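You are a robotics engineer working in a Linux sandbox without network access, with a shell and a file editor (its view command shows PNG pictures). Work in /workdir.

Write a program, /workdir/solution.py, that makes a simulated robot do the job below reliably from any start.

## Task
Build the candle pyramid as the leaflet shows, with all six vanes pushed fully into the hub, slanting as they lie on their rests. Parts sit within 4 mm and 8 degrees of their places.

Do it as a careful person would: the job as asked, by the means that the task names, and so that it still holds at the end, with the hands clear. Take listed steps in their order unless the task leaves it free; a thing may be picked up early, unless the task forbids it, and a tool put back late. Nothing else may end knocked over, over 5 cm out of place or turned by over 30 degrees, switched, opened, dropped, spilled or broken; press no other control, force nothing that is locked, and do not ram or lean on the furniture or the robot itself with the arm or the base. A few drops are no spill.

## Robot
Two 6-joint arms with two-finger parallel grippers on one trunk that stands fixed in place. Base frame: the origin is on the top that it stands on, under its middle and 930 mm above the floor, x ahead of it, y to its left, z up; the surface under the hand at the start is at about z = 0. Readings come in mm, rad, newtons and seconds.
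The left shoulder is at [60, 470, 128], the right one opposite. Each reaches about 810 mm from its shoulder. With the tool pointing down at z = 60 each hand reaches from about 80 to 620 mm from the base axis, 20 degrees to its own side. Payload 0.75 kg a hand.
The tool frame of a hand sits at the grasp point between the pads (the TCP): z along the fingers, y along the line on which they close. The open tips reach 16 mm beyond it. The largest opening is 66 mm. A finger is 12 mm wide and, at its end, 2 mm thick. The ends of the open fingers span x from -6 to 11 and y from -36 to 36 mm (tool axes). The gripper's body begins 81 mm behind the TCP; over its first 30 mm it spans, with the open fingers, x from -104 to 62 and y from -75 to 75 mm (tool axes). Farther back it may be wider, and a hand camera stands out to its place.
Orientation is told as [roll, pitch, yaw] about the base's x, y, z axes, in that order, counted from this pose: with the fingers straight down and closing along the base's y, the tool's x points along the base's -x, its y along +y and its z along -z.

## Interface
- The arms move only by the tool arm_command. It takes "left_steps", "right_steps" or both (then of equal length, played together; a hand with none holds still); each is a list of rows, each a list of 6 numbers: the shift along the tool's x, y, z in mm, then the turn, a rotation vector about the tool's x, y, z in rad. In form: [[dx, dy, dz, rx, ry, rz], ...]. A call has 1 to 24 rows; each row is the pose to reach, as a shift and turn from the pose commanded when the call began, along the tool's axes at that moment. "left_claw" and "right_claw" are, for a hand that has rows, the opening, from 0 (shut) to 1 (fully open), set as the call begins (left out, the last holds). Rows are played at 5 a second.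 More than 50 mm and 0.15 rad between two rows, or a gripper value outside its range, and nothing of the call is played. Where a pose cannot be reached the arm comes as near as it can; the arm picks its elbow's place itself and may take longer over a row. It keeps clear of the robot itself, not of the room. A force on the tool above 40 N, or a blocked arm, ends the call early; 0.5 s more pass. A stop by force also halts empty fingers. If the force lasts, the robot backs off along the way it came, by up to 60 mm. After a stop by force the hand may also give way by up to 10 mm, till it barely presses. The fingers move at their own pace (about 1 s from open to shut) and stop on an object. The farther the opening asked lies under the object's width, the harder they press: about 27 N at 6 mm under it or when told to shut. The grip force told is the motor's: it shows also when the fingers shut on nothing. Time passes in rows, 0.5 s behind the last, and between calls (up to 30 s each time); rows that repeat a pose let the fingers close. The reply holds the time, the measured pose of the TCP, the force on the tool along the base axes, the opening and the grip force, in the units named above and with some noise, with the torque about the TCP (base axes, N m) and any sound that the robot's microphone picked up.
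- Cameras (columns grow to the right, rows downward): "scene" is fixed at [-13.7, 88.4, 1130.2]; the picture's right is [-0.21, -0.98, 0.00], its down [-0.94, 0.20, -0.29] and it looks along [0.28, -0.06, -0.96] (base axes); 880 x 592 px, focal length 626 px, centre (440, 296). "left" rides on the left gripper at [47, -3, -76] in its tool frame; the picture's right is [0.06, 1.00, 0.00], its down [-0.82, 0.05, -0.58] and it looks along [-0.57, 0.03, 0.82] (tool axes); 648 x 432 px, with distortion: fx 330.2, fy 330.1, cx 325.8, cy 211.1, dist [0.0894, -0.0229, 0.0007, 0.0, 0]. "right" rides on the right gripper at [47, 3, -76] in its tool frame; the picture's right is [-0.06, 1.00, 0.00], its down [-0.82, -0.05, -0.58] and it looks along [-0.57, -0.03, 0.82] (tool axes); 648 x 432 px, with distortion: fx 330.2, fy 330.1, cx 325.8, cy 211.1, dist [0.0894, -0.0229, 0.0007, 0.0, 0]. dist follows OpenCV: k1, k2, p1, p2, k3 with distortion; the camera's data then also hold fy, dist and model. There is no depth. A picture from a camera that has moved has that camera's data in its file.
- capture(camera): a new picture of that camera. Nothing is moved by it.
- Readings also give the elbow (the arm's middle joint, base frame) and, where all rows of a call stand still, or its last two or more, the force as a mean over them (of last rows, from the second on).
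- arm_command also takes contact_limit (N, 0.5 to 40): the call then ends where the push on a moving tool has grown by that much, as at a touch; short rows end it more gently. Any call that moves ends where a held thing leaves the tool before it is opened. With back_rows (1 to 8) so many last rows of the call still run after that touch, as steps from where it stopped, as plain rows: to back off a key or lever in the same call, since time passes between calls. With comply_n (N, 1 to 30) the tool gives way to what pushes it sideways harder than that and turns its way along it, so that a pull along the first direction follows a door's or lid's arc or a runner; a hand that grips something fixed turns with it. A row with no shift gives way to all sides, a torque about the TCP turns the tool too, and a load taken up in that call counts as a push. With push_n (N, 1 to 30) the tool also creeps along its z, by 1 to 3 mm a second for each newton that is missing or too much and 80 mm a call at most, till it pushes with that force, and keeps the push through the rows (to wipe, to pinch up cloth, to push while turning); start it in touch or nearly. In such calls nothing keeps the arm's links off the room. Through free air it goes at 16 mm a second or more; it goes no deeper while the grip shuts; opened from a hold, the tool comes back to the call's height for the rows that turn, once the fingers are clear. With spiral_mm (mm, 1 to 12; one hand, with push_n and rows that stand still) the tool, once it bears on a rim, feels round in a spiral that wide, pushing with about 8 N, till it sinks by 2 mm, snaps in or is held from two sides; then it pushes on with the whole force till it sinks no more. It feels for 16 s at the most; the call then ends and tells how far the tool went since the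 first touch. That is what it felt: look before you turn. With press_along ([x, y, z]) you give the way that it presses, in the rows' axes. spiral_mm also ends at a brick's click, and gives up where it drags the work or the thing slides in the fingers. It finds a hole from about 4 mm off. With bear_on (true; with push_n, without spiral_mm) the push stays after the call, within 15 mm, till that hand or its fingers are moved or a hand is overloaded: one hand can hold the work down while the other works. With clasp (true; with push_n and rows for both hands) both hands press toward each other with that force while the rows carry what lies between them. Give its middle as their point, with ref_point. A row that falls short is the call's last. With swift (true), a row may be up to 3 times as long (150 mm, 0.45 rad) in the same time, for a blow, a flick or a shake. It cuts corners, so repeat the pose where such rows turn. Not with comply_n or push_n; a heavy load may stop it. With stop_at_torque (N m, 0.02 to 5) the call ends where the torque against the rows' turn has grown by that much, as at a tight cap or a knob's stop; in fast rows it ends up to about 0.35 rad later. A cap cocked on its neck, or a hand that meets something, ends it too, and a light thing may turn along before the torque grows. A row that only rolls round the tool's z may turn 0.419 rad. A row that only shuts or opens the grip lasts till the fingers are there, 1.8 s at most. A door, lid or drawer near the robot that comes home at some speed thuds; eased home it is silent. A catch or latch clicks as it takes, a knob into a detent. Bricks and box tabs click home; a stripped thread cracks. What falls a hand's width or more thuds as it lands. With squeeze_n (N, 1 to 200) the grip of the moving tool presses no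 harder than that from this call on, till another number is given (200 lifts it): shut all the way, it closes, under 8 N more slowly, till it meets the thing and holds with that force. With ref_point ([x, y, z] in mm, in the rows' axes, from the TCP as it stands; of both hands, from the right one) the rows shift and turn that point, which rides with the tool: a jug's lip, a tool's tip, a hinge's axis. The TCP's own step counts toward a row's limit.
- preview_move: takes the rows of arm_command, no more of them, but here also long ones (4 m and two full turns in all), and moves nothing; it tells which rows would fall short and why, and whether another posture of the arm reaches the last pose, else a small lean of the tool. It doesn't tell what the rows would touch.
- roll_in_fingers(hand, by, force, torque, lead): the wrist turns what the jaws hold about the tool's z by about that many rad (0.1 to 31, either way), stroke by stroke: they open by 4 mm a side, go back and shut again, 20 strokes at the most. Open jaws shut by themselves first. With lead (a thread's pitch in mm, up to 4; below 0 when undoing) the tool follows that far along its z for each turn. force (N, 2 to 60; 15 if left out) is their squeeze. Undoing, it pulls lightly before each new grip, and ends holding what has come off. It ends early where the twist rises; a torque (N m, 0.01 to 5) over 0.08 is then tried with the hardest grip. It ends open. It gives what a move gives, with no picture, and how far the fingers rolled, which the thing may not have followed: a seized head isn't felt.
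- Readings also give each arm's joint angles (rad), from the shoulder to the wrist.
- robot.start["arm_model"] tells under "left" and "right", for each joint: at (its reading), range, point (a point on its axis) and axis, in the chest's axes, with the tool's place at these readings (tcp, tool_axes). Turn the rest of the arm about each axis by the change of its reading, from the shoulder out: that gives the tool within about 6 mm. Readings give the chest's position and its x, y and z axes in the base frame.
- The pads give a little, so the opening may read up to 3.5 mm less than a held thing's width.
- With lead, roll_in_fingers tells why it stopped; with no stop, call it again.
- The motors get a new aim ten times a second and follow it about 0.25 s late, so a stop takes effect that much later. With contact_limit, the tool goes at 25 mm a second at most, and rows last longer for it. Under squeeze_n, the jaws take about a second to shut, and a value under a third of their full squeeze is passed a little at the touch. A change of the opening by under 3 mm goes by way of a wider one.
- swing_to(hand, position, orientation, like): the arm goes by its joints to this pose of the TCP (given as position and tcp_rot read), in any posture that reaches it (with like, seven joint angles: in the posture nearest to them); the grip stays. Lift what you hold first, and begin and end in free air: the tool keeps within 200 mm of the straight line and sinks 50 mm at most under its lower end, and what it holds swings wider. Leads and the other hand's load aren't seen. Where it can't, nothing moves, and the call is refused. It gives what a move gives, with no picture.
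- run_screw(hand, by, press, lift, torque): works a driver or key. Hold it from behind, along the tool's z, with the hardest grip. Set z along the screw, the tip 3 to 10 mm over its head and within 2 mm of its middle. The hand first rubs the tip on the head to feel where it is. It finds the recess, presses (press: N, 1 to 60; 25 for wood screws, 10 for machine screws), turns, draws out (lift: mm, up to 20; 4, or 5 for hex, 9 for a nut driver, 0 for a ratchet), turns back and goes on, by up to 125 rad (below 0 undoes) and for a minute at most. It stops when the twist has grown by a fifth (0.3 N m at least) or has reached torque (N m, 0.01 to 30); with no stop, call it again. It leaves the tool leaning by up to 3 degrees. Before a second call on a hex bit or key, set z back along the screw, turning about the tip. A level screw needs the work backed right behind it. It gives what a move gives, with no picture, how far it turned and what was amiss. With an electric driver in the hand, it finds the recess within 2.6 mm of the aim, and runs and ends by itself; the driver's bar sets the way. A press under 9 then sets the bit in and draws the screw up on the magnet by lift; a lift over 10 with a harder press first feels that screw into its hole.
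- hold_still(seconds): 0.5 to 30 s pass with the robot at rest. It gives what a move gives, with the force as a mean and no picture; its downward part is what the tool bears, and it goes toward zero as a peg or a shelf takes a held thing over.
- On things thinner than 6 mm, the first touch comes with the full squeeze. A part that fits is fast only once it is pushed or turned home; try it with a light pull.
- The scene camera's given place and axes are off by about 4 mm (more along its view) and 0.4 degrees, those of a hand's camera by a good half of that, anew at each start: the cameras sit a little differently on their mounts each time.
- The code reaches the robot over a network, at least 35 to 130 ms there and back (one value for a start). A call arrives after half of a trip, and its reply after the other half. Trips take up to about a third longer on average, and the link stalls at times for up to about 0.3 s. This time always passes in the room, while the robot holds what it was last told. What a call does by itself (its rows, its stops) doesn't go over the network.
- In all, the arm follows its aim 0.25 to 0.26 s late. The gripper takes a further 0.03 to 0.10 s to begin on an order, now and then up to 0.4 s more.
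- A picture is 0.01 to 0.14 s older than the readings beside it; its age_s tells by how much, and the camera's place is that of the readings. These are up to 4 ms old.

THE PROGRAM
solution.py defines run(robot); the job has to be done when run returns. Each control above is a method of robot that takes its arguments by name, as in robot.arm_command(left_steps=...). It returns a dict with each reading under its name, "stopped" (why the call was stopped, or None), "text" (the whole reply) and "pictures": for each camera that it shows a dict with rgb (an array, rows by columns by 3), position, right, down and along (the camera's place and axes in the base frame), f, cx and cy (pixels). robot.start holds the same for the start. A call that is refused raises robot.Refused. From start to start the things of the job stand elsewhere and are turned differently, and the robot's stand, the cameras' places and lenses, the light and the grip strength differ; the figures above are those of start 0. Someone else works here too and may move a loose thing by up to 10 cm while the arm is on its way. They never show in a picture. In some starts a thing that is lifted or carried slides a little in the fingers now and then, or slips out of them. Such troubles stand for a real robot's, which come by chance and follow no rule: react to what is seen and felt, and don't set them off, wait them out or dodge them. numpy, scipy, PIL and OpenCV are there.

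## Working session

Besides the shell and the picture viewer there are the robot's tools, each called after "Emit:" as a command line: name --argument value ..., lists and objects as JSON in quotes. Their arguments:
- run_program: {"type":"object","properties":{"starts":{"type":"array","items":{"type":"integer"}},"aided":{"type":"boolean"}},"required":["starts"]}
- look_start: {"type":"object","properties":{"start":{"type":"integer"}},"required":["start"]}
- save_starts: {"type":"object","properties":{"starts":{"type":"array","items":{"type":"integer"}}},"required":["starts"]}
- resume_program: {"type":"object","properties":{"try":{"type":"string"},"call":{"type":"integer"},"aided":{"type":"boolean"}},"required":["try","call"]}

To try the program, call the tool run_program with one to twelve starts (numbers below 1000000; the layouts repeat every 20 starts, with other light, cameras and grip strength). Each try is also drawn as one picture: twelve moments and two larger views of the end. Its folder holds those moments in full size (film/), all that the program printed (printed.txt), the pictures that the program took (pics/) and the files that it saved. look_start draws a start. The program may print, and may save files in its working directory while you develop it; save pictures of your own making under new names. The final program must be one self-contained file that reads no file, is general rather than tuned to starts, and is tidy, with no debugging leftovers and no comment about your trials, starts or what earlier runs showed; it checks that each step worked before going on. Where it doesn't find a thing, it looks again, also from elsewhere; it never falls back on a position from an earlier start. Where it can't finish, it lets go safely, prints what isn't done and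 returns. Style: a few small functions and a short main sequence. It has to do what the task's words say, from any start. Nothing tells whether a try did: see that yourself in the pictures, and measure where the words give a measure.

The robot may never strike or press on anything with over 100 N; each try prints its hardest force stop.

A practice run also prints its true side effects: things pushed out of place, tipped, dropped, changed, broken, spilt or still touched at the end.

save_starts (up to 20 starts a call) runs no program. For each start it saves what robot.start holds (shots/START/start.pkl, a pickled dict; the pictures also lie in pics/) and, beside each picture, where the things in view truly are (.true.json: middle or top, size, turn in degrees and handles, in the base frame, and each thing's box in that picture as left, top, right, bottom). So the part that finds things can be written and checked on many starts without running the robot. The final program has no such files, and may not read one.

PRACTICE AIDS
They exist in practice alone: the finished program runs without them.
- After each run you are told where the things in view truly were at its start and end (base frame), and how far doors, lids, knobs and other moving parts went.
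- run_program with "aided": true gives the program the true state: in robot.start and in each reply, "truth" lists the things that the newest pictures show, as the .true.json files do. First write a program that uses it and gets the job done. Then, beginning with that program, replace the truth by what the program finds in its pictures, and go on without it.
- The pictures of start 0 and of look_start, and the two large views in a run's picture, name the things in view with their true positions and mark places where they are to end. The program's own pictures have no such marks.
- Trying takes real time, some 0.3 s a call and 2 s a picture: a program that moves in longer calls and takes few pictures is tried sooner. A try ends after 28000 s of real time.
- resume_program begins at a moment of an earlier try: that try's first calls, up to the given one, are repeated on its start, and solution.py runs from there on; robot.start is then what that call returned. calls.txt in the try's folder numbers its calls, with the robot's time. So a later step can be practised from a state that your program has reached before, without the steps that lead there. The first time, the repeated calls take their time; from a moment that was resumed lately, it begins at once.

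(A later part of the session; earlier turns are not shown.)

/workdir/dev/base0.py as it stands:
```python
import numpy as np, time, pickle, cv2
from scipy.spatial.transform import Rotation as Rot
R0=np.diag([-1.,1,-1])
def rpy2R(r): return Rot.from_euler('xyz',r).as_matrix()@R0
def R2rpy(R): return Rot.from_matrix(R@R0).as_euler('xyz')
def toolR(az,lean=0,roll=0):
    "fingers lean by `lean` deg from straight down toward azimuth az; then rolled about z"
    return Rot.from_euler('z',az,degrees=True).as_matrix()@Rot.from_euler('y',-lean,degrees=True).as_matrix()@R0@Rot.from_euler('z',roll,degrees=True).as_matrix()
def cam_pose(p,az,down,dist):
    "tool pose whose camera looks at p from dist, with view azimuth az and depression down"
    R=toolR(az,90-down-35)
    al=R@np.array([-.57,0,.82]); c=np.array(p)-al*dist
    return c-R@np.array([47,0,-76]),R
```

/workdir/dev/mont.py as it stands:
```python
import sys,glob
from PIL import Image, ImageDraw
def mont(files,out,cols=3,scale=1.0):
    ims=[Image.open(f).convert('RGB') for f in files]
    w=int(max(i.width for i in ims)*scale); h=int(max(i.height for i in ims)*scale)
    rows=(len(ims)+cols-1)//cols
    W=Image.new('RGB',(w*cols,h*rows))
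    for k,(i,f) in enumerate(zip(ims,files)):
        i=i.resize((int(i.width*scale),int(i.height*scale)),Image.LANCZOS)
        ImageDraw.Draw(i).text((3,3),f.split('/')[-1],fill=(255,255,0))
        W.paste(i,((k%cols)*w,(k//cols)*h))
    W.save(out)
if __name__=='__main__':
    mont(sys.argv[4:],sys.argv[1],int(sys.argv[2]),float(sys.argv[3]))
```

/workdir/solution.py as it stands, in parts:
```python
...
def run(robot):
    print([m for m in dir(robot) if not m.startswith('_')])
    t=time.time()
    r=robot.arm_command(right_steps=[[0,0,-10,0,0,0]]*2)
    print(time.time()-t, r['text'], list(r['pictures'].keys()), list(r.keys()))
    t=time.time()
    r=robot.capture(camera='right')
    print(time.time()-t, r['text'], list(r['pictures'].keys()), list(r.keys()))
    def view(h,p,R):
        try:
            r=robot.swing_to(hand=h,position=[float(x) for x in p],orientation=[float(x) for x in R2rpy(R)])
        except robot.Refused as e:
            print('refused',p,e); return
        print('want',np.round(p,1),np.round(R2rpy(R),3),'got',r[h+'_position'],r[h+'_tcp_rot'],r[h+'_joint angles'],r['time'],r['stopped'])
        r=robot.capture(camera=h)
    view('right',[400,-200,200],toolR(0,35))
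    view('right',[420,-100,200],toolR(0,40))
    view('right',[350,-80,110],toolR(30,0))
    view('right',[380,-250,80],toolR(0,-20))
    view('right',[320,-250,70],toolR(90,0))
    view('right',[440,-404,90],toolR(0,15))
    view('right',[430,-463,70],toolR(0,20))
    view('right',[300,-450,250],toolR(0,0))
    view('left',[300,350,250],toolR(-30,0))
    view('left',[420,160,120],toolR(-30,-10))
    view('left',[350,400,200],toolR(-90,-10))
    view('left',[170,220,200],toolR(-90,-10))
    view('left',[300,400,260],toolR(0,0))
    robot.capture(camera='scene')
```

View /tmp/a.png

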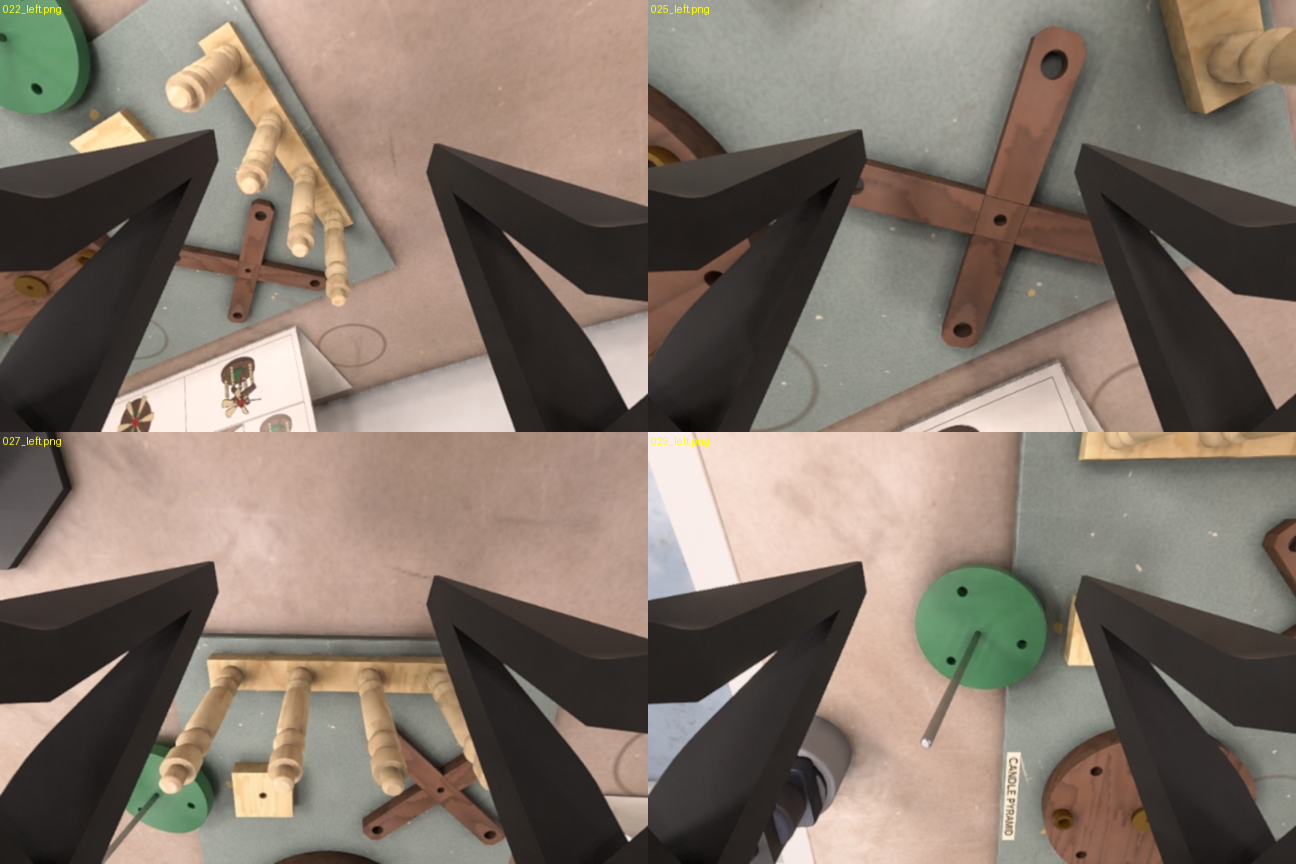

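View /workdir/runs/002_start0/film.png

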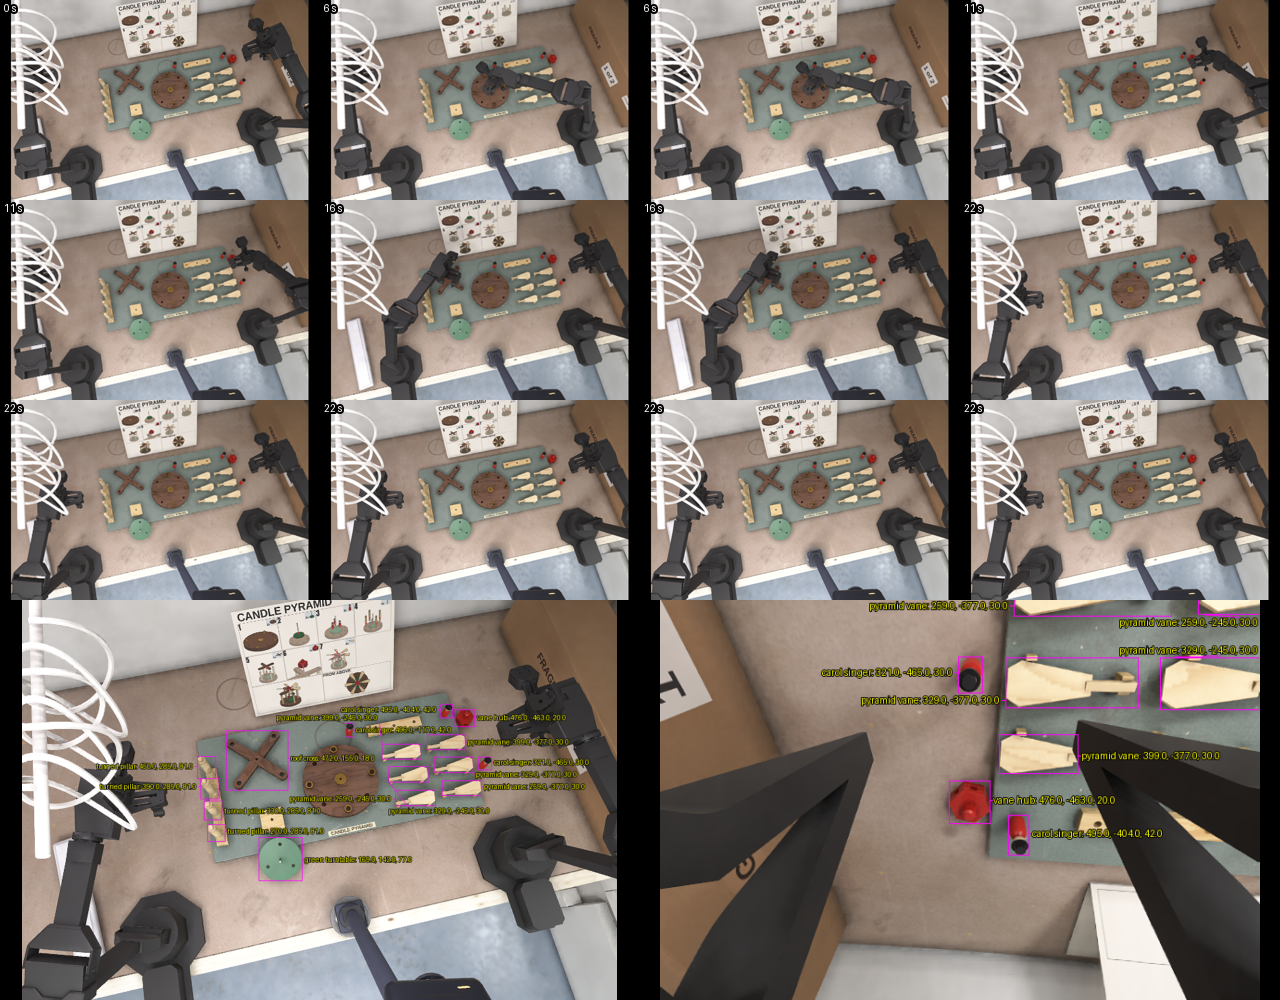

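```bash
cd /workdir
python3 - <<'EOF'
import json,pickle,numpy as np,cv2
print([t for t in json.load(open('shots/11/pics/000_scene.true.json'))['things'] if 'base' in t['name']])
def base(s):
    t=json.load(open(f'shots/{s}/pics/000_scene.true.json'))['things']
    c=[x for x in t if x['name']=='roof cross'][0]['centre']; return np.array([c[0]-112,c[1]-215])
def ortho(s,z,res=2):
    p=pickle.load(open(f'shots/{s}/start.pkl','rb'))['pictures']['scene']; b=base(s)
    ys=np.arange(420,-440,-1/res); xs=np.arange(300,-220,-1/res)
    Y,X=np.meshgrid(ys,xs); P=np.stack([X+b[0],Y+b[1],np.full_like(X,z)],-1)-p['position']
    d=P@p['along']; u=p['cx']+p['f']*(P@p['right'])/d; v=p['cy']+p['f']*(P@p['down'])/d
    return cv2.remap(p['rgb'],(u-.5).astype('f4'),(v-.5).astype('f4'),cv2.INTER_CUBIC)
im=ortho(14,20)
for y in range(-400,401,100): cv2.line(im,((420-y)*2,0),((420-y)*2,1040),(255,255,0),1); cv2.putText(im,str(y),((420-y)*2+2,12),0,.45,(0,0,255))
for x in range(-200,301,100): cv2.line(im,(0,(300-x)*2),(1720,(300-x)*2),(255,255,0),1); cv2.putText(im,str(x),(2,(300-x)*2+12),0,.45,(0,0,255))
cv2.imwrite('/tmp/a.png',im[...,::-1])
for s in range(20):
    st=pickle.load(open(f'shots/{s}/start.pkl','rb'))
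    r=st['pictures']['right'];l=st['pictures']['left']
    print(s,base(s),st['left_position'],st['right_position'],st['chest position'],r['f'],r['cx'],r['cy'],r['rgb'].shape,r['dist'][:2],l['f'],l['cx'],st['pictures']['scene']['rgb'].shape,'dist' in st['pictures']['scene'])
EOF
```

```text
[{'name': 'pyramid base', 'centre': [310.0, 40.0, 27.0], 'size': [210.0, 210.0, 29.0], 'yaw': -90.0, 'tilt': 0, 'foot_top_z': [12.0, 41.0], 'box': [370, 203, 485, 312]}]
0 [360. -60.] [396.2, 468.8, 284.2] [342.8, -418.7, 290.7] [0.1, -0.1, 127.9] 330.2 325.8 211.1 (432, 648, 3) [ 0.0894 -0.0229] 330.2 325.8 (592, 880, 3) False
1 [310. -10.] [287.0, 20.9, 223.7] [318.6, -271.0, 249.2] [-0.1, 0.1, 128.0] 330.2 325.8 211.1 (432, 648, 3) [ 0.0894 -0.0229] 330.2 325.8 (592, 880, 3) False
2 [310.  40.] [339.5, 95.0, 224.8] [358.5, -213.7, 226.1] [-0.1, -0.0, 128.2] 330.2 325.8 211.1 (432, 648, 3) [ 0.0894 -0.0229] 330.2 325.8 (592, 880, 3) False
3 [310.  40.] [336.6, 105.4, 224.7] [315.6, -157.7, 254.6] [-0.2, 0.2, 127.8] 330.2 325.8 211.1 (432, 648, 3) [ 0.0894 -0.0229] 330.2 325.8 (592, 880, 3) False
4 [310.  40.] [321.9, 145.7, 225.3] [316.0, -157.8, 271.1] [0.0, 0.0, 127.9] 330.2 325.8 211.1 (432, 648, 3) [ 0.0894 -0.0229] 330.2 325.8 (592, 880, 3) False
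5 [310.  40.] [286.0, 41.9, 263.1] [292.6, -198.8, 271.8] [-0.0, 0.1, 128.1] 330.2 325.8 211.1 (432, 648, 3) [ 0.0894 -0.0229] 330.2 325.8 (592, 880, 3) False
6 [360. -10.] [347.4, 56.1, 223.6] [385.3, -327.6, 227.2] [-0.1, 0.0, 128.0] 330.2 325.8 211.1 (432, 648, 3) [ 0.0894 -0.0229] 330.2 325.8 (592, 880, 3) False
7 [360. -60.] [350.1, 40.5, 223.9] [351.4, -381.1, 247.0] [0.1, -0.0, 128.0] 330.2 325.8 211.1 (432, 648, 3) [ 0.0894 -0.0229] 330.2 325.8 (592, 880, 3) False
8 [310.  40.] [340.4, 90.8, 224.3] [386.0, -265.9, 226.3] [-0.2, -0.0, 128.1] 330.2 325.8 211.1 (432, 648, 3) [ 0.0894 -0.0229] 330.2 325.8 (592, 880, 3) False
9 [360. -10.] [287.1, 25.9, 223.5] [297.1, -192.1, 276.4] [0.0, -0.0, 127.9] 330.2 325.8 211.1 (432, 648, 3) [ 0.0894 -0.0229] 330.2 325.8 (592, 880, 3) False
10 [360. -10.] [346.2, 66.3, 223.7] [287.1, -207.6, 303.7] [0.0, 0.0, 128.0] 330.2 325.8 211.1 (432, 648, 3) [ 0.0894 -0.0229] 330.2 325.8 (592, 880, 3) False
11 [310.  40.] [326.7, 134.7, 249.5] [315.7, -156.4, 225.4] [0.0, -0.0, 127.9] 330.2 325.8 211.1 (432, 648, 3) [ 0.0894 -0.0229] 330.2 325.8 (592, 880, 3) False
12 [310.  40.] [348.8, 49.5, 224.1] [369.6, -276.6, 226.3] [-0.2, -0.1, 127.9] 330.2 325.8 211.1 (432, 648, 3) [ 0.0894 -0.0229] 330.2 325.8 (592, 880, 3) False
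13 [360. -10.] [342.1, 83.8, 224.4] [310.8, -167.8, 256.4] [0.0, 0.2, 127.9] 330.2 325.8 211.1 (432, 648, 3) [ 0.0894 -0.0229] 330.2 325.8 (592, 880, 3) False
14 [310. -60.] [287.3, 25.8, 224.0] [294.3, -362.8, 321.1] [-0.1, -0.1, 128.2] 330.2 325.8 211.1 (432, 648, 3) [ 0.0894 -0.0229] 330.2 325.8 (592, 880, 3) False
15 [310. -60.] [288.2, -3.1, 220.0] [284.5, -442.0, 355.2] [0.1, 0.2, 128.0] 330.2 325.8 211.1 (432, 648, 3) [ 0.0894 -0.0229] 330.2 325.8 (592, 880, 3) False
16 [310.  40.] [349.7, 44.1, 223.5] [377.1, -293.7, 251.7] [0.0, -0.0, 128.0] 330.2 325.8 211.1 (432, 648, 3) [ 0.0894 -0.0229] 330.2 325.8 (592, 880, 3) False
17 [310.  40.] [342.6, 84.5, 224.0] [323.8, -138.3, 224.9] [0.1, -0.1, 128.1] 330.2 325.8 211.1 (432, 648, 3) [ 0.0894 -0.0229] 330.2 325.8 (592, 880, 3) False
18 [360. -60.] [287.5, 2.2, 224.1] [311.6, -349.9, 262.8] [-0.1, 0.1, 128.0] 330.2 325.8 211.1 (432, 648, 3) [ 0.0894 -0.0229] 330.2 325.8 (592, 880, 3) False
19 [310. -10.] [349.9, 44.9, 224.0] [383.7, -421.9, 285.3] [0.0, -0.0, 127.9] 330.2 325.8 211.1 (432, 648, 3) [ 0.0894 -0.0229] 330.2 325.8 (592, 880, 3) False
```

View /tmp/a.png

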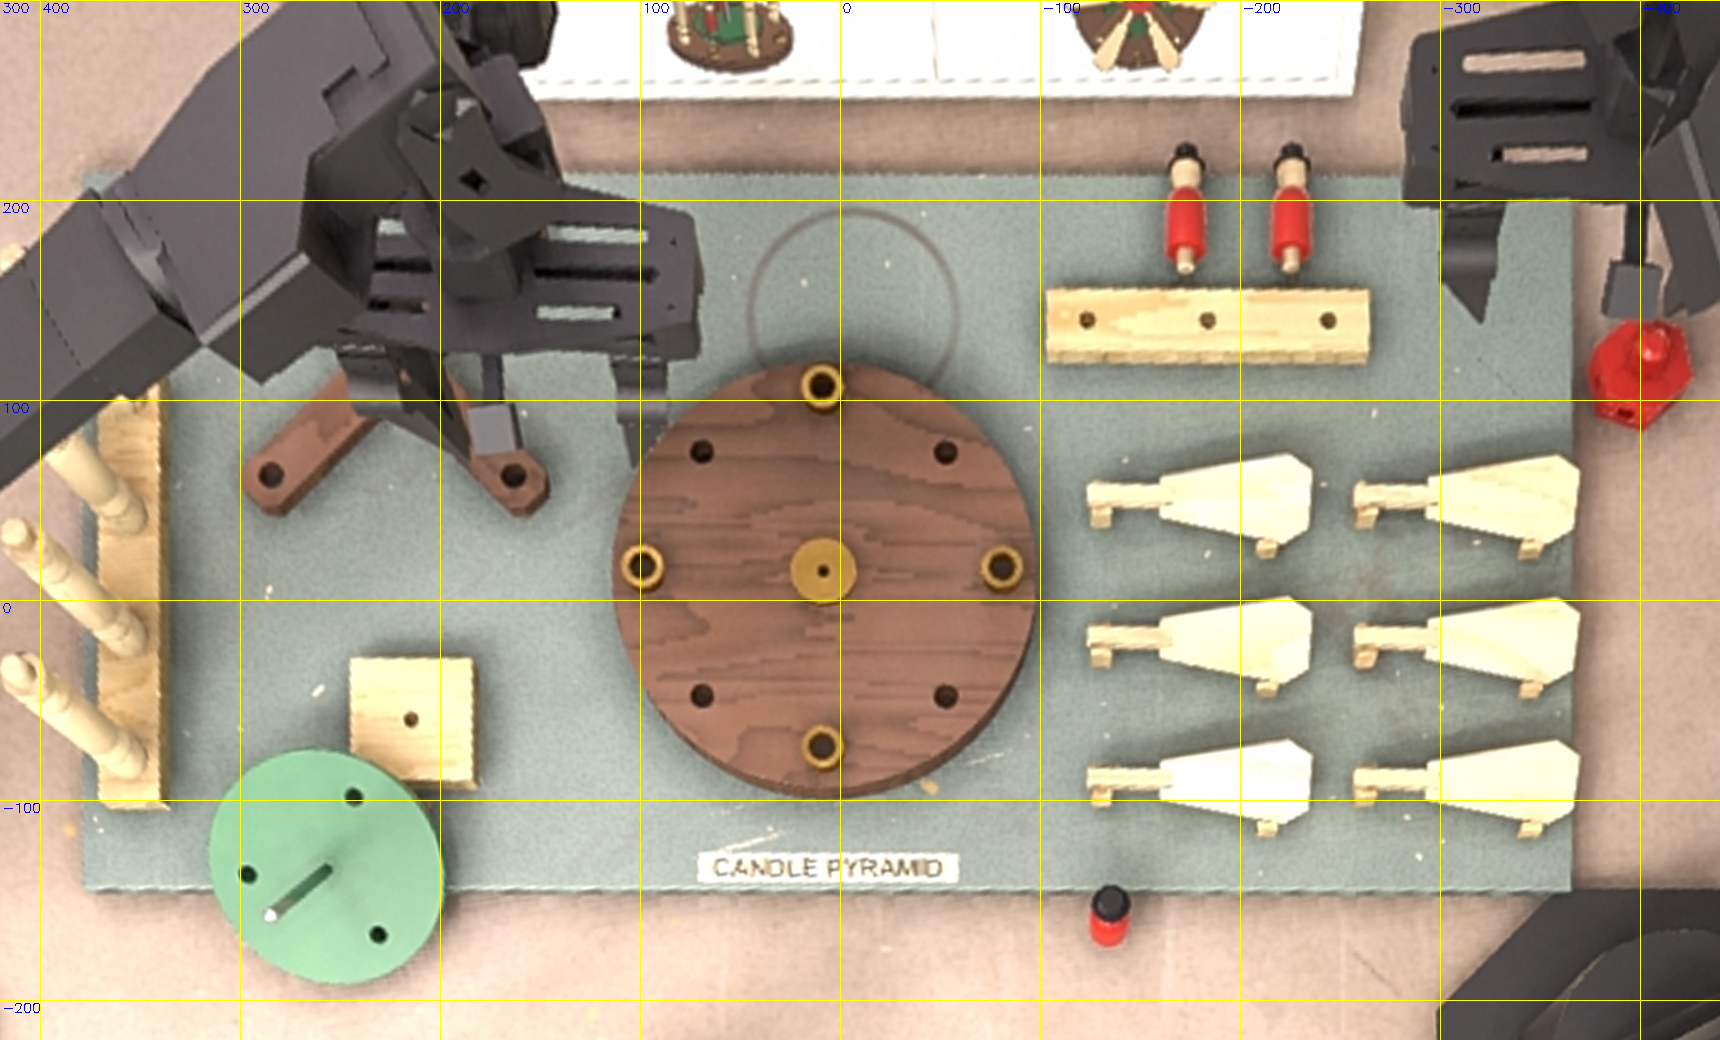

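```bash
cd /workdir; cat > dev/kin0.py <<'EOF'
def rx(a): c,s=np.cos(a),np.sin(a); return np.array([[1,0,0],[0,c,-s],[0,s,c]])
def ry(a): c,s=np.cos(a),np.sin(a); return np.array([[c,0,s],[0,1,0],[-s,0,c]])
def rz(a): c,s=np.cos(a),np.sin(a); return np.array([[c,-s,0],[s,c,0],[0,0,1]])
SH={'left':np.array([60,470,128.]),'right':np.array([60,-470,128.])}
L1,L2,L3,BEND=305.85,300.,199.75,np.arctan2(59.55,300)
LO=np.array([-3.05,-1.81,.035,-3.05,-1.83,-3.05]);HI=np.array([3.05,1.22,3.1,3.05,2.19,3.05])
def getq(r,h):
    q=np.delete(np.array(r[h+'_joint angles']),2)
    return q*([-1,1,1,-1,1,-1] if h=='left' else 1)
def fk(h,q):
    A=rz(q[0]); e=SH[h]+A@ry(q[1]+BEND)[:,2]*L1; B=A@ry(q[1]+q[2]); w=e+B[:,2]*L2
    R=B@rz(q[3])@ry(q[4])@rz(q[5]); return w+R[:,2]*L3,R
def ik(h,p,R):
    w=np.array(p)-R[:,2]*L3-SH[h]; d=np.linalg.norm(w)
    if d>L1+L2-3: return None
    q1=np.arctan2(w[1],w[0]); e=np.arccos((d*d-L1*L1-L2*L2)/(2*L1*L2))
    q2=np.arctan2(np.hypot(w[0],w[1]),w[2])-np.arctan2(L2*np.sin(e),L1+L2*np.cos(e))-BEND; q3=e+BEND
    M=(rz(q1)@ry(q2+q3)).T@R
    q=np.array([q1,q2,q3,np.arctan2(M[1,2],M[0,2]),np.arccos(M[2,2]),np.arctan2(M[2,1],-M[2,0])])
    return q if np.all(q>LO) and np.all(q<HI) else None
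EOF
cat dev/base0.py dev/kin0.py > solution.py; cat >> solution.py <<'EOF'
LOG=[]
def run(robot):
    B=np.array([310,40,0.])
    def cap(h,r,tag):
        c=robot.capture(camera=h)
        LOG.append(dict(h=h,tag=tag,r={k:v for k,v in r.items() if k not in('pictures','text')},pic=c['pictures'][h]))
    def go(h,p,R):
        q=ik(h,p,R)
        if q is None: print('no ik',p); return None
        try:
            r=robot.swing_to(hand=h,position=[float(x) for x in p],orientation=[float(x) for x in R2rpy(R)])
        except robot.Refused as e:
            print('refused',p,e); return None
        if r['stopped']: print(r['stopped'])
        r=robot.hold_still(seconds=0.5); r['cmd']=(np.array(p),R); r['qcmd']=q
        return r
    def view(h,tgt,az,down,dist,tag,up=False):
        p,R=cam_pose(B+tgt,az,down,dist)
        if up: go(h,[p[0],p[1],max(p[2],190)],R)
        r=go(h,p,R)
        if r: cap(h,r,tag); print(tag,np.round(p),np.round(np.degrees(getq(r,h)-r['qcmd']),2))
        if up: go(h,[p[0],p[1],max(p[2],190)],R)
    go('left',[300,450,300],toolR(0,0))
    h='right'
    for az,down,dist in [(60,55,200),(30,55,260),(90,55,260),(0,60,230),(60,35,250),(90,75,220),(30,75,180),(120,60,200),(60,25,300),(-30,60,250),(150,65,250),(60,50,330),(10,45,330),(90,45,330)]:
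        view(h,[0,0,30],az,down,dist,'base')
    for az,down,dist in [(90,60,150),(0,60,150),(45,45,170),(135,60,160),(-45,65,170),(180,65,170),(-90,65,170)]:
        view(h,[-31,-175,30],az,down,dist,'vane',up=az in (180,-90))
    view(h,[-101,-165,26],20,25,150,'vane',True)
    view(h,[130,-130,26],60,50,200,'rack',True)
    view(h,[132,-48,45],70,30,200,'singer',True)
    view(h,[-177,-245,22],90,30,140,'hub',True)
    view(h,[-177,-245,22],45,65,140,'hub',True)
    view(h,[-50,-424,35],10,20,140,'singer',True)
    r=go(h,[330,-300,250],toolR(0,0)); 
    for o in (.66,.33,.15,0,1):
        r=robot.arm_command(right_steps=[[0]*6]*7,right_claw=o); cap(h,r,'fing')
    h='left'
    for az,down,dist in [(-60,55,330),(-30,55,300),(-90,55,330),(-60,35,400),(-60,70,280),(0,60,300),(-120,60,300)]:
        view(h,[0,0,30],az,down,dist,'base')
    for az,down,dist in [(-60,65,280),(0,65,280),(-120,65,280)]:
        view(h,[112,215,24],az,down,dist,'cross')
    for az,down,dist in [(-90,50,290),(-30,55,280),(-135,55,280)]:
        view(h,[-70,205,60],az,down,dist,'tt')
    view(h,[30,345,90],-90,45,220,'pillar')
    view(h,[90,345,90],-60,15,160,'pillar',True)
    go(h,[300,200,350],toolR(-60,20))
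    r=go('right',[330,-150,330],toolR(70,50))
    r=go('left',[340,60,330],toolR(-70,0)); cap('right',r,'grip')
    r=go('left',[340,60,330],toolR(20,0)); cap('right',r,'grip')
    r=go('left',[340,60,330],toolR(-160,0)); cap('right',r,'grip')
    pickle.dump(LOG,open('log.pkl','wb'))
EOF
```

```text
(no output)
```

Emit:
run_program --starts '[17]'

```text
start 17: the program crashed; ended at 177 s after 167 calls; force stops 0; side effects: none; picture: runs/003_start17/film.png
truly, at the start (base frame, mm): green turntable middle [240.0, 245.0, 94.0], turned -90.0 degrees; carol singer middle [442.0, -8.0, 42.0], turned -49.0 degrees; carol singer middle [260.0, -384.0, 30.0], turned -173.0 degrees; carol singer middle [402.0, -212.0, 42.0], turned 157.0 degrees; turned pillar middle [220.0, 385.0, 81.0], turned -90.0 degrees; turned pillar middle [280.0, 385.0, 81.0], turned -90.0 degrees; turned pillar middle [340.0, 385.0, 81.0], turned -90.0 degrees; turned pillar middle [400.0, 385.0, 81.0], turned -90.0 degrees; roof cross middle [422.0, 255.0, 18.0], turned -45.0 degrees; vane hub middle [133.0, -205.0, 20.0], turned -20.0 degrees; pyramid vane middle [209.0, -145.0, 30.0], turned -91.0 degrees; pyramid vane middle [209.0, -277.0, 30.0], turned -91.0 degrees; pyramid vane middle [279.0, -145.0, 30.0], turned -91.0 degrees; pyramid vane middle [279.0, -277.0, 30.0], turned -91.0 degrees; pyramid vane middle [349.0, -145.0, 30.0], turned -91.0 degrees; pyramid vane middle [349.0, -277.0, 30.0], turned -91.0 degrees
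truly, at the end (base frame, mm): green turntable middle [240.0, 245.0, 94.0], turned -90.0 degrees; carol singer middle [442.0, -8.0, 42.0], turned -49.0 degrees; carol singer middle [260.0, -384.0, 30.0], turned -173.0 degrees; turned pillar middle [220.0, 385.0, 81.0], turned -90.0 degrees; turned pillar middle [280.0, 385.0, 81.0], turned -90.0 degrees; turned pillar middle [340.0, 385.0, 81.0], turned -90.0 degrees; turned pillar middle [400.0, 385.0, 81.0], turned -90.0 degrees; roof cross middle [422.0, 255.0, 18.0], turned -45.0 degrees; vane hub middle [133.0, -205.0, 20.0], turned -20.0 degrees; pyramid vane middle [209.0, -145.0, 30.0], turned -91.0 degrees; pyramid vane middle [209.0, -277.0, 30.0], turned -91.0 degrees; pyramid vane middle [279.0, -145.0, 30.0], turned -91.0 degrees; pyramid vane middle [279.0, -277.0, 30.0], turned -91.0 degrees; pyramid vane middle [349.0, -145.0, 30.0], turned -91.0 degrees; pyramid vane middle [349.0, -277.0, 30.0], turned -91.0 degrees; pyramid base middle [310.0, 40.0, 27.0], turned -90.0 degrees
133.  197.] [ 0.27  1.61  0.15 -0.32  0.08  0.44]
vane [ 279. -169.   80.] [-0.28  0.33  0.2   0.13 -0.13 -0.5 ]
vane [ 245. -135.   80.] [-0.39  0.45  0.91  0.05 -0.04 -0.65]
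vane [ 236. -178.   84.] [-0.46  1.23 -0.01  0.23  0.09 -0.1 ]
vane [ 307. -163.   89.] [ 0.23  0.38  1.1   0.15 -0.14  0.36]
vane [ 252. -108.  101.] [-0.3   0.42  0.99 -0.23 -0.29 -0.24]
vane [ 317. -135.  101.] [ 0.31  0.27  0.14  0.22  0.01 -0.22]
vane [279. -97. 101.] [-0.31  0.33 -0.01 -0.16  0.02  0.28]
vane [ 156. -144.   47.] [-0.28  0.27 -0.11  0.64  0.08 -0.46]
rack [ 403. -154.  108.] [ 0.26  0.46  0.01 -0.05  0.29  0.04]
singer [ 409. -100.   96.] [-0.05  0.44 -0.03 -0.49  0.32  0.31]
hub [ 133. -251.   43.] [-0.19  0.12 -0.22 -0.75  0.44  0.7 ]
hub [ 115. -223.   66.] [-0.29  0.34 -0.17  0.03  0.13  0.38]
refused [ 211.62333525 -392.53011123   47.96979221] it found no way there; nothing moved
base [239. 162. 225.] [ 0.28  0.21  1.04 -0.    0.14 -0.24]
base [203. 102. 200.] [ 0.12  0.3   1.09 -0.11  0.01  0.6 ]
base [310. 181. 225.] [-0.26  1.28  1.06  0.11 -0.2  -0.48]
base [182. 262. 205.] [ 0.43  0.44  0.33  0.01 -0.01  0.66]
base [275. 100. 208.] [ 0.    0.39  1.11  0.12 -0.21  0.21]
base [201.  40. 210.] [ 0.24  1.5   0.48  0.13 -0.23  0.63]
base [364. 134. 210.] [-0.3   1.56  0.37 -0.03 -0.04 -0.6 ]
cross [380. 328. 195.] [-0.24  1.4   0.02  0.07  0.12  0.62]
cross [338. 255. 195.] [ 0.33  1.21  0.41  0.27 -0.17  0.54]
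cross [464. 328. 195.] [-0.31  0.48  0.86  0.11  0.2  -0.28]
tt [240. 377. 211.] [-0.18  0.42  0.09  0.32 -0.04  0.35]
tt [142. 301. 214.] [0.35 0.55 0.19 0.11 0.14 0.65]
tt [320. 325. 214.] [-0.15  0.15  1.16  0.11 -0.08 -0.27]
pillar [340. 480. 179.] [-0.14  0.93  0.13  0.09  0.02  0.38]
pillar [365. 445. 104.] [-0.2   0.2   0.07  0.44  0.09 -0.42]
no ik [340, 60, 330]
Traceback (most recent call last):
  File "solution.py", line 82, in run
    r=go('left',[340,60,330],toolR(-70,0)); cap('right',r,'grip')
                                            ~~~^^^^^^^^^^^^^^^^^^
  File "solution.py", line 39, in cap
    LOG.append(dict(h=h,tag=tag,r={k:v for k,v in r.items() if k not in('pictures','text')},pic=c['pictures'][h]))
                                                  ^^^^^^^
AttributeError: 'NoneType' object has no attribute 'items'
```

```bash
cd /workdir; python3 - <<'EOF'
s=open('solution.py').read()
s=s.replace("    def cap(h,r,tag):\n","    def cap(h,r,tag):\n        if r is None: return\n")
s=s.replace("[340,60,330]","[300,80,270]").replace("[330,-150,330],toolR(70,50)","[300,-130,300],toolR(85,52)").replace("go(h,[300,200,350],toolR(-60,20))","go(h,[300,200,300],toolR(-60,10))")
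open('solution.py','w').write(s)
EOF
```

```text
(no output)
```

Emit:
run_program --starts '[17]'

```text
start 17: the program ran to its end; ended at 187 s after 175 calls; force stops 0; side effects: none; picture: runs/004_start17/film.png
truly, at the start (base frame, mm): green turntable middle [240.0, 245.0, 94.0], turned -90.0 degrees; carol singer middle [442.0, -8.0, 42.0], turned -49.0 degrees; carol singer middle [260.0, -384.0, 30.0], turned -173.0 degrees; carol singer middle [402.0, -212.0, 42.0], turned 157.0 degrees; turned pillar middle [220.0, 385.0, 81.0], turned -90.0 degrees; turned pillar middle [280.0, 385.0, 81.0], turned -90.0 degrees; turned pillar middle [340.0, 385.0, 81.0], turned -90.0 degrees; turned pillar middle [400.0, 385.0, 81.0], turned -90.0 degrees; roof cross middle [422.0, 255.0, 18.0], turned -45.0 degrees; vane hub middle [133.0, -205.0, 20.0], turned -20.0 degrees; pyramid vane middle [209.0, -145.0, 30.0], turned -91.0 degrees; pyramid vane middle [209.0, -277.0, 30.0], turned -91.0 degrees; pyramid vane middle [279.0, -145.0, 30.0], turned -91.0 degrees; pyramid vane middle [279.0, -277.0, 30.0], turned -91.0 degrees; pyramid vane middle [349.0, -145.0, 30.0], turned -91.0 degrees; pyramid vane middle [349.0, -277.0, 30.0], turned -91.0 degrees
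truly, at the end (base frame, mm): green turntable middle [240.0, 245.0, 94.0], turned -90.0 degrees; carol singer middle [442.0, -8.0, 42.0], turned -49.0 degrees; carol singer middle [260.0, -384.0, 30.0], turned -173.0 degrees; turned pillar middle [220.0, 385.0, 81.0], turned -90.0 degrees; turned pillar middle [280.0, 385.0, 81.0], turned -90.0 degrees; turned pillar middle [340.0, 385.0, 81.0], turned -90.0 degrees; turned pillar middle [400.0, 385.0, 81.0], turned -90.0 degrees; roof cross middle [422.0, 255.0, 18.0], turned -45.0 degrees; vane hub middle [133.0, -205.0, 20.0], turned -20.0 degrees; pyramid vane middle [209.0, -145.0, 30.0], turned -91.0 degrees; pyramid vane middle [209.0, -277.0, 30.0], turned -91.0 degrees; pyramid vane middle [279.0, -145.0, 30.0], turned -91.0 degrees; pyramid vane middle [279.0, -277.0, 30.0], turned -91.0 degrees; pyramid vane middle [349.0, -145.0, 30.0], turned -91.0 degrees; pyramid vane middle [349.0, -277.0, 30.0], turned -91.0 degrees; pyramid base middle [310.0, 40.0, 27.0], turned -90.0 degrees
.] [-0.12  0.48  1.04 -0.17  0.04  0.58]
base [222. -11. 167.] [-0.23  1.95  0.95  0.17  0.04 -0.26]
base [310. -61. 167.] [ 0.23  1.92  0.19  0.   -0.14  0.22]
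base [236.  40. 150.] [-0.24  0.69  0.97 -0.16 -0.28 -0.35]
base [243. -76. 119.] [ 0.38  1.56 -0.16  0.2   0.56  0.14]
no ik [310.           2.03500149 154.91828885]
no ik [285.96063522  26.12086627 116.29831162]
base [340. -11. 124.] [ 0.25  0.62  0.83 -0.08  0.25  0.21]
base [ 214. -127.  115.] [-0.2   1.21  0.03 -0.55  0.3   0.47]
no ik [237.34609532  81.94675143 166.83248949]
no ik [372.04944322   4.17573725 173.62360111]
base [231. -96. 212.] [ 0.39  0.25  1.27 -0.31 -0.19  0.25]
base [140.  10. 197.] [-0.27  0.65  0.73  0.24  0.32 -0.52]
base [ 310. -133.  197.] [ 0.39  1.61 -0.08 -0.32  0.2   0.33]
vane [ 279. -169.   80.] [-0.17  0.33  0.2  -0.16 -0.13 -0.1 ]
vane [ 245. -135.   80.] [-0.28  0.45  0.91 -0.07 -0.09 -0.6 ]
vane [ 236. -178.   84.] [-0.34  1.11  0.1   0.23 -0.02  0.41]
vane [ 307. -163.   89.] [ 0.23  0.27  1.16  0.15 -0.19  0.24]
vane [ 252. -108.  101.] [-0.41  0.48  0.76 -0.17  0.34 -0.64]
vane [ 317. -135.  101.] [ 0.31  0.39 -0.03  0.22  0.23 -0.22]
vane [279. -97. 101.] [-0.31  0.33  0.22 -0.16  0.02  0.11]
vane [ 156. -144.   47.] [-0.28  0.16 -0.05  0.53  0.02 -0.34]
rack [ 403. -154.  108.] [ 0.26  0.46  0.12 -0.28  0.01  0.15]
singer [ 409. -100.   96.] [-0.05  0.55 -0.26 -0.2   0.67  0.14]
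hub [ 133. -251.   43.] [-0.08  0.18 -0.04 -0.46  0.04  0.24]
hub [ 115. -223.   66.] [-0.4   0.22 -0.05  0.03  0.02  0.09]
refused [ 211.62333525 -392.53011123   47.96979221] it found no way there; nothing moved
base [239. 162. 225.] [ 0.28  0.21  1.04 -0.    0.14 -0.24]
base [203. 102. 200.] [ 0.12  0.3   1.09 -0.11  0.01  0.6 ]
base [310. 181. 225.] [-0.26  1.28  1.06  0.11 -0.2  -0.48]
base [182. 262. 205.] [ 0.43  0.44  0.33  0.01 -0.01  0.66]
base [275. 100. 208.] [0.   0.62 0.77 0.07 0.02 0.21]
base [201.  40. 210.] [0.24 1.79 0.02 0.19 0.17 0.63]
base [364. 134. 210.] [-0.3   1.67  0.26 -0.03  0.08 -0.31]
cross [380. 328. 195.] [-0.18  1.22  0.13  0.07  0.06  0.39]
cross [338. 255. 195.] [0.33 1.1  0.41 0.27 0.17 0.54]
cross [464. 328. 195.] [-0.31  0.36  1.03  0.06  0.08 -0.28]
tt [240. 377. 211.] [-0.3   0.65  0.03  0.32 -0.04  0.35]
tt [142. 301. 214.] [ 0.46  0.67  0.19 -0.11  0.03  0.54]
tt [320. 325. 214.] [-0.37  0.27  1.04  0.17 -0.08 -0.56]
pillar [340. 480. 179.] [-0.25  0.87  0.24  0.09 -0.03  0.38]
pillar [365. 445. 104.] [-0.09  0.2  -0.16  0.62  0.26 -0.6 ]
```

```bash
cd /workdir; ls runs/004_start17; cat > dev/dump.py <<'EOF'
import pickle,sys,cv2,os
L=pickle.load(open(sys.argv[1],'rb')); os.makedirs(sys.argv[2],exist_ok=True)
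for i,e in enumerate(L):
    cv2.imwrite(f"{sys.argv[2]}/{i:02d}_{e['tag']}_{e['h'][0]}.png",e['pic']['rgb'][...,::-1])
EOF
python3 dev/dump.py runs/004_start17/log.pkl /tmp/d4; ls /tmp/d4;  python3 dev/mont.py /tmp/a.png 3 1 /tmp/d4/*vane* /tmp/d4/*hub* /tmp/d4/*singer* /tmp/d4/*rack*
```

```text
calls.txt
film
film.png
log.pkl
pics
printed.txt
solution.py
00_base_r.png
01_base_r.png
02_base_r.png
03_base_r.png
04_base_r.png
05_base_r.png
06_base_r.png
07_base_r.png
08_base_r.png
09_base_r.png
10_vane_r.png
11_vane_r.png
12_vane_r.png
13_vane_r.png
14_vane_r.png
15_vane_r.png
16_vane_r.png
17_vane_r.png
18_rack_r.png
19_singer_r.png
20_hub_r.png
21_hub_r.png
22_fing_r.png
23_fing_r.png
24_fing_r.png
25_fing_r.png
26_fing_r.png
27_base_l.png
28_base_l.png
29_base_l.png
30_base_l.png
31_base_l.png
32_base_l.png
33_base_l.png
34_cross_l.png
35_cross_l.png
36_cross_l.png
37_tt_l.png
38_tt_l.png
39_tt_l.png
40_pillar_l.png
41_pillar_l.png
42_grip_r.png
43_grip_r.png
44_grip_r.png
```

View /tmp/a.png

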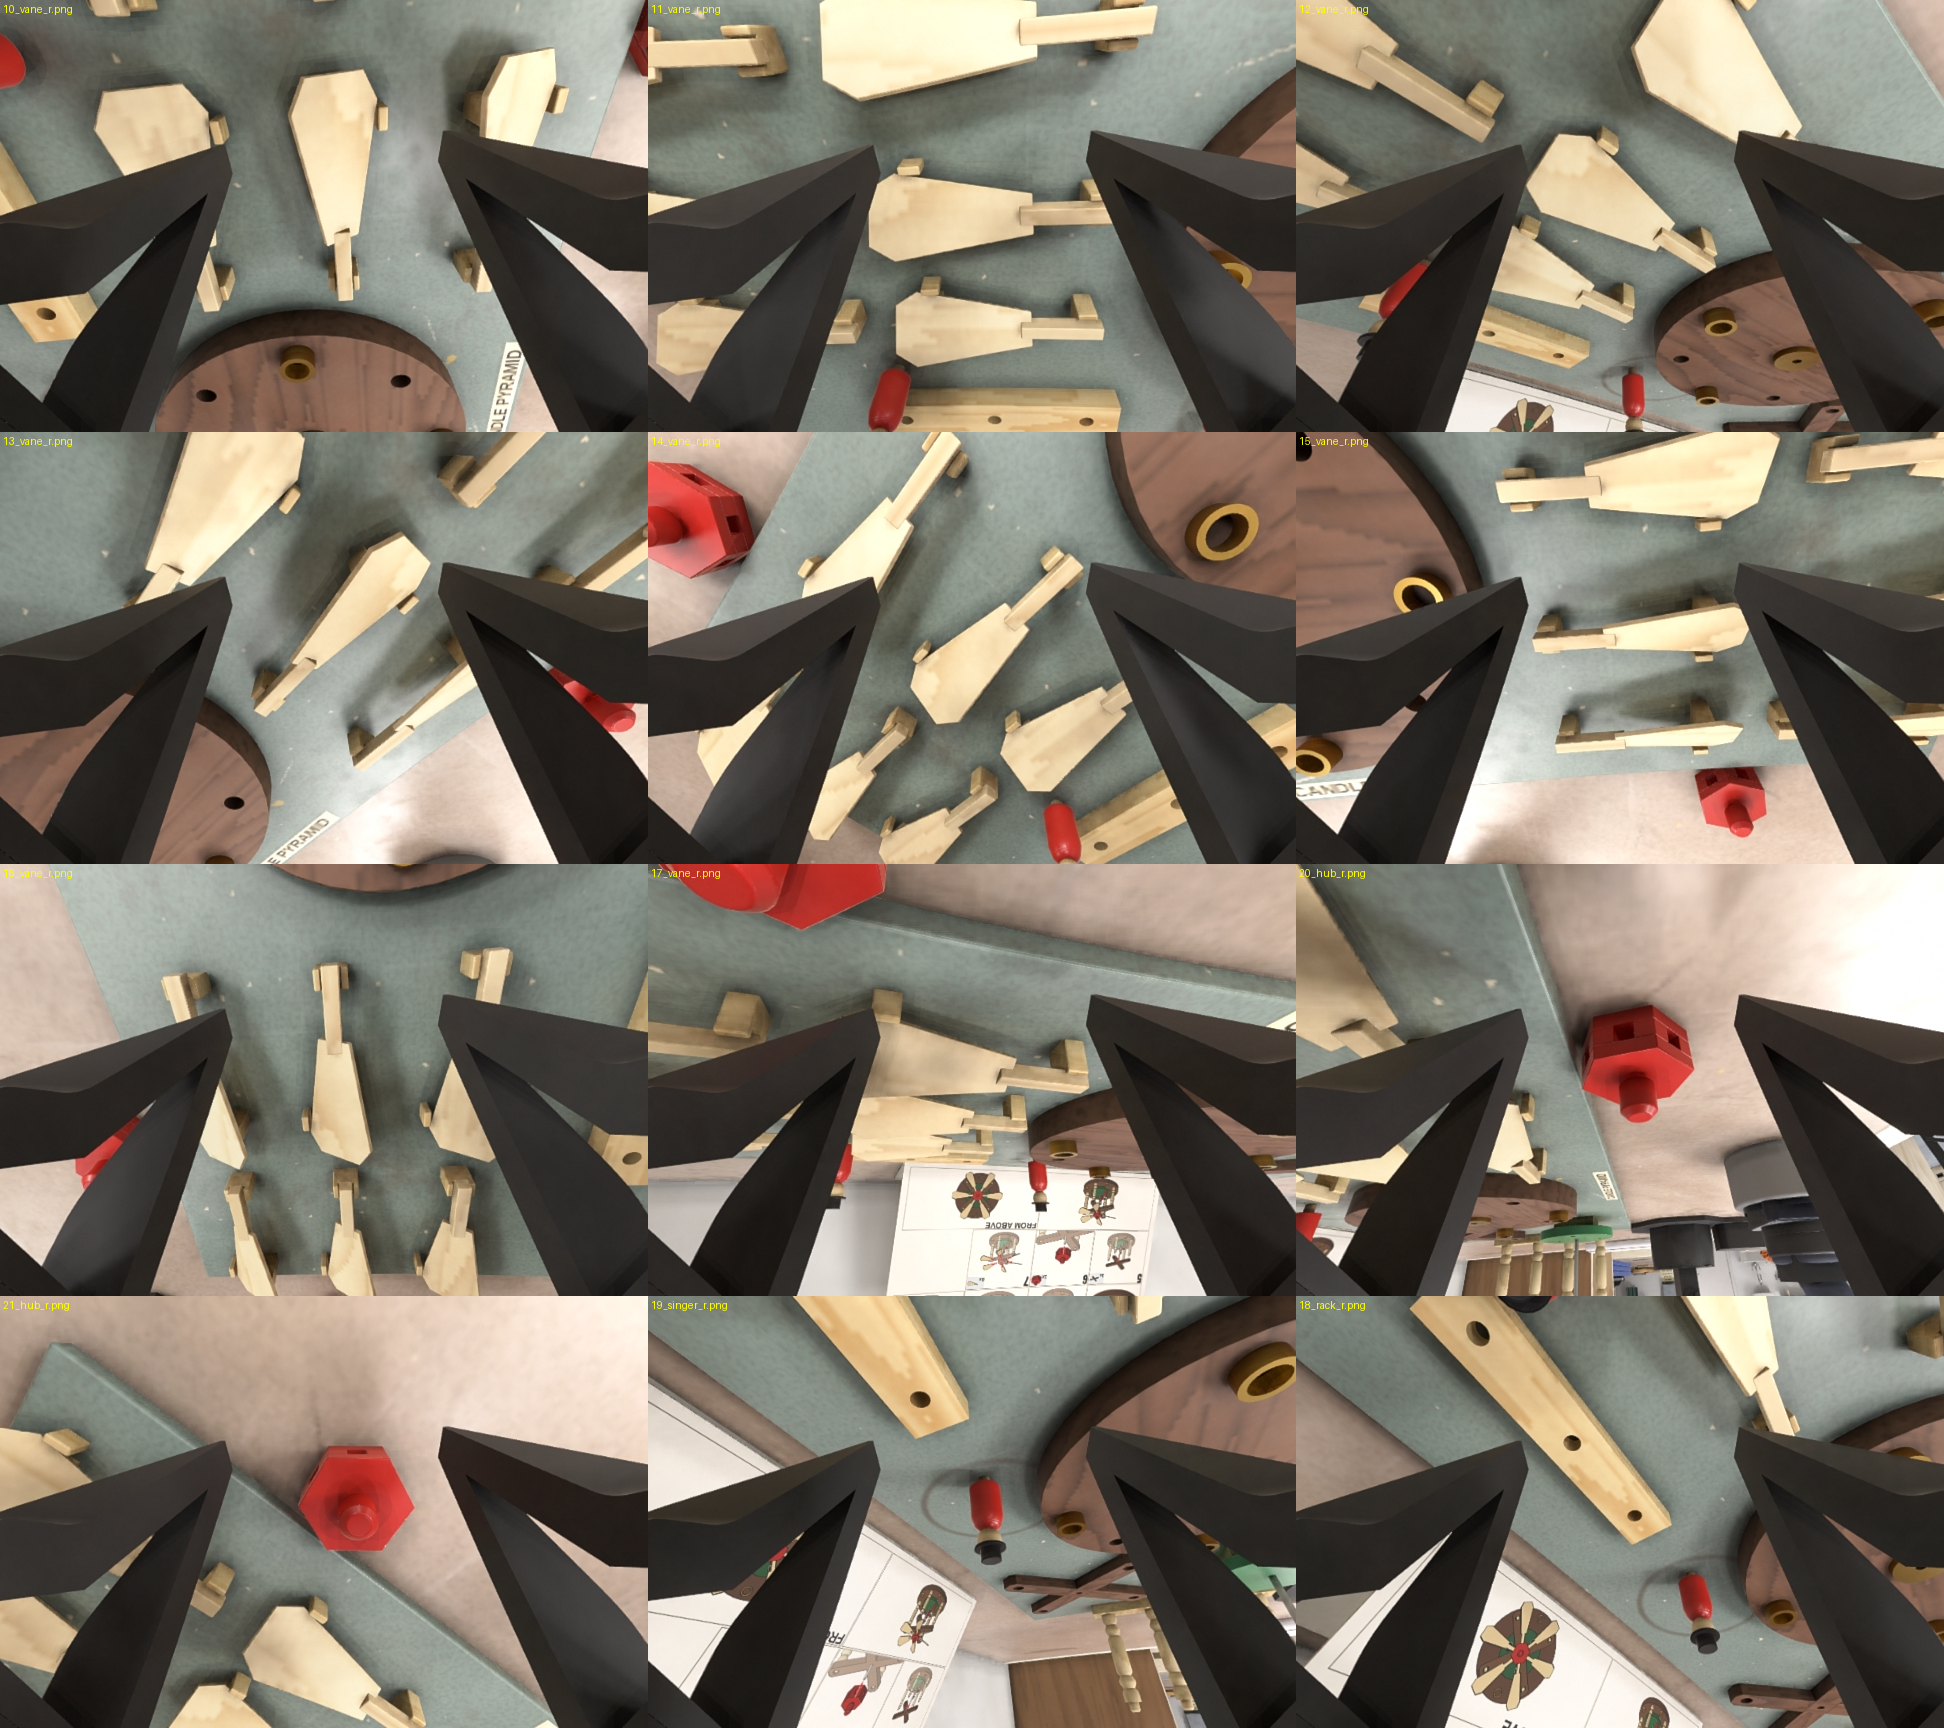

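```bash
cd /workdir; python3 dev/mont.py /tmp/a.png 3 1 /tmp/d4/*grip* /tmp/d4/*pillar* /tmp/d4/37* /tmp/d4/23* /tmp/d4/24* /tmp/d4/25*
```

```text
(no output)
```

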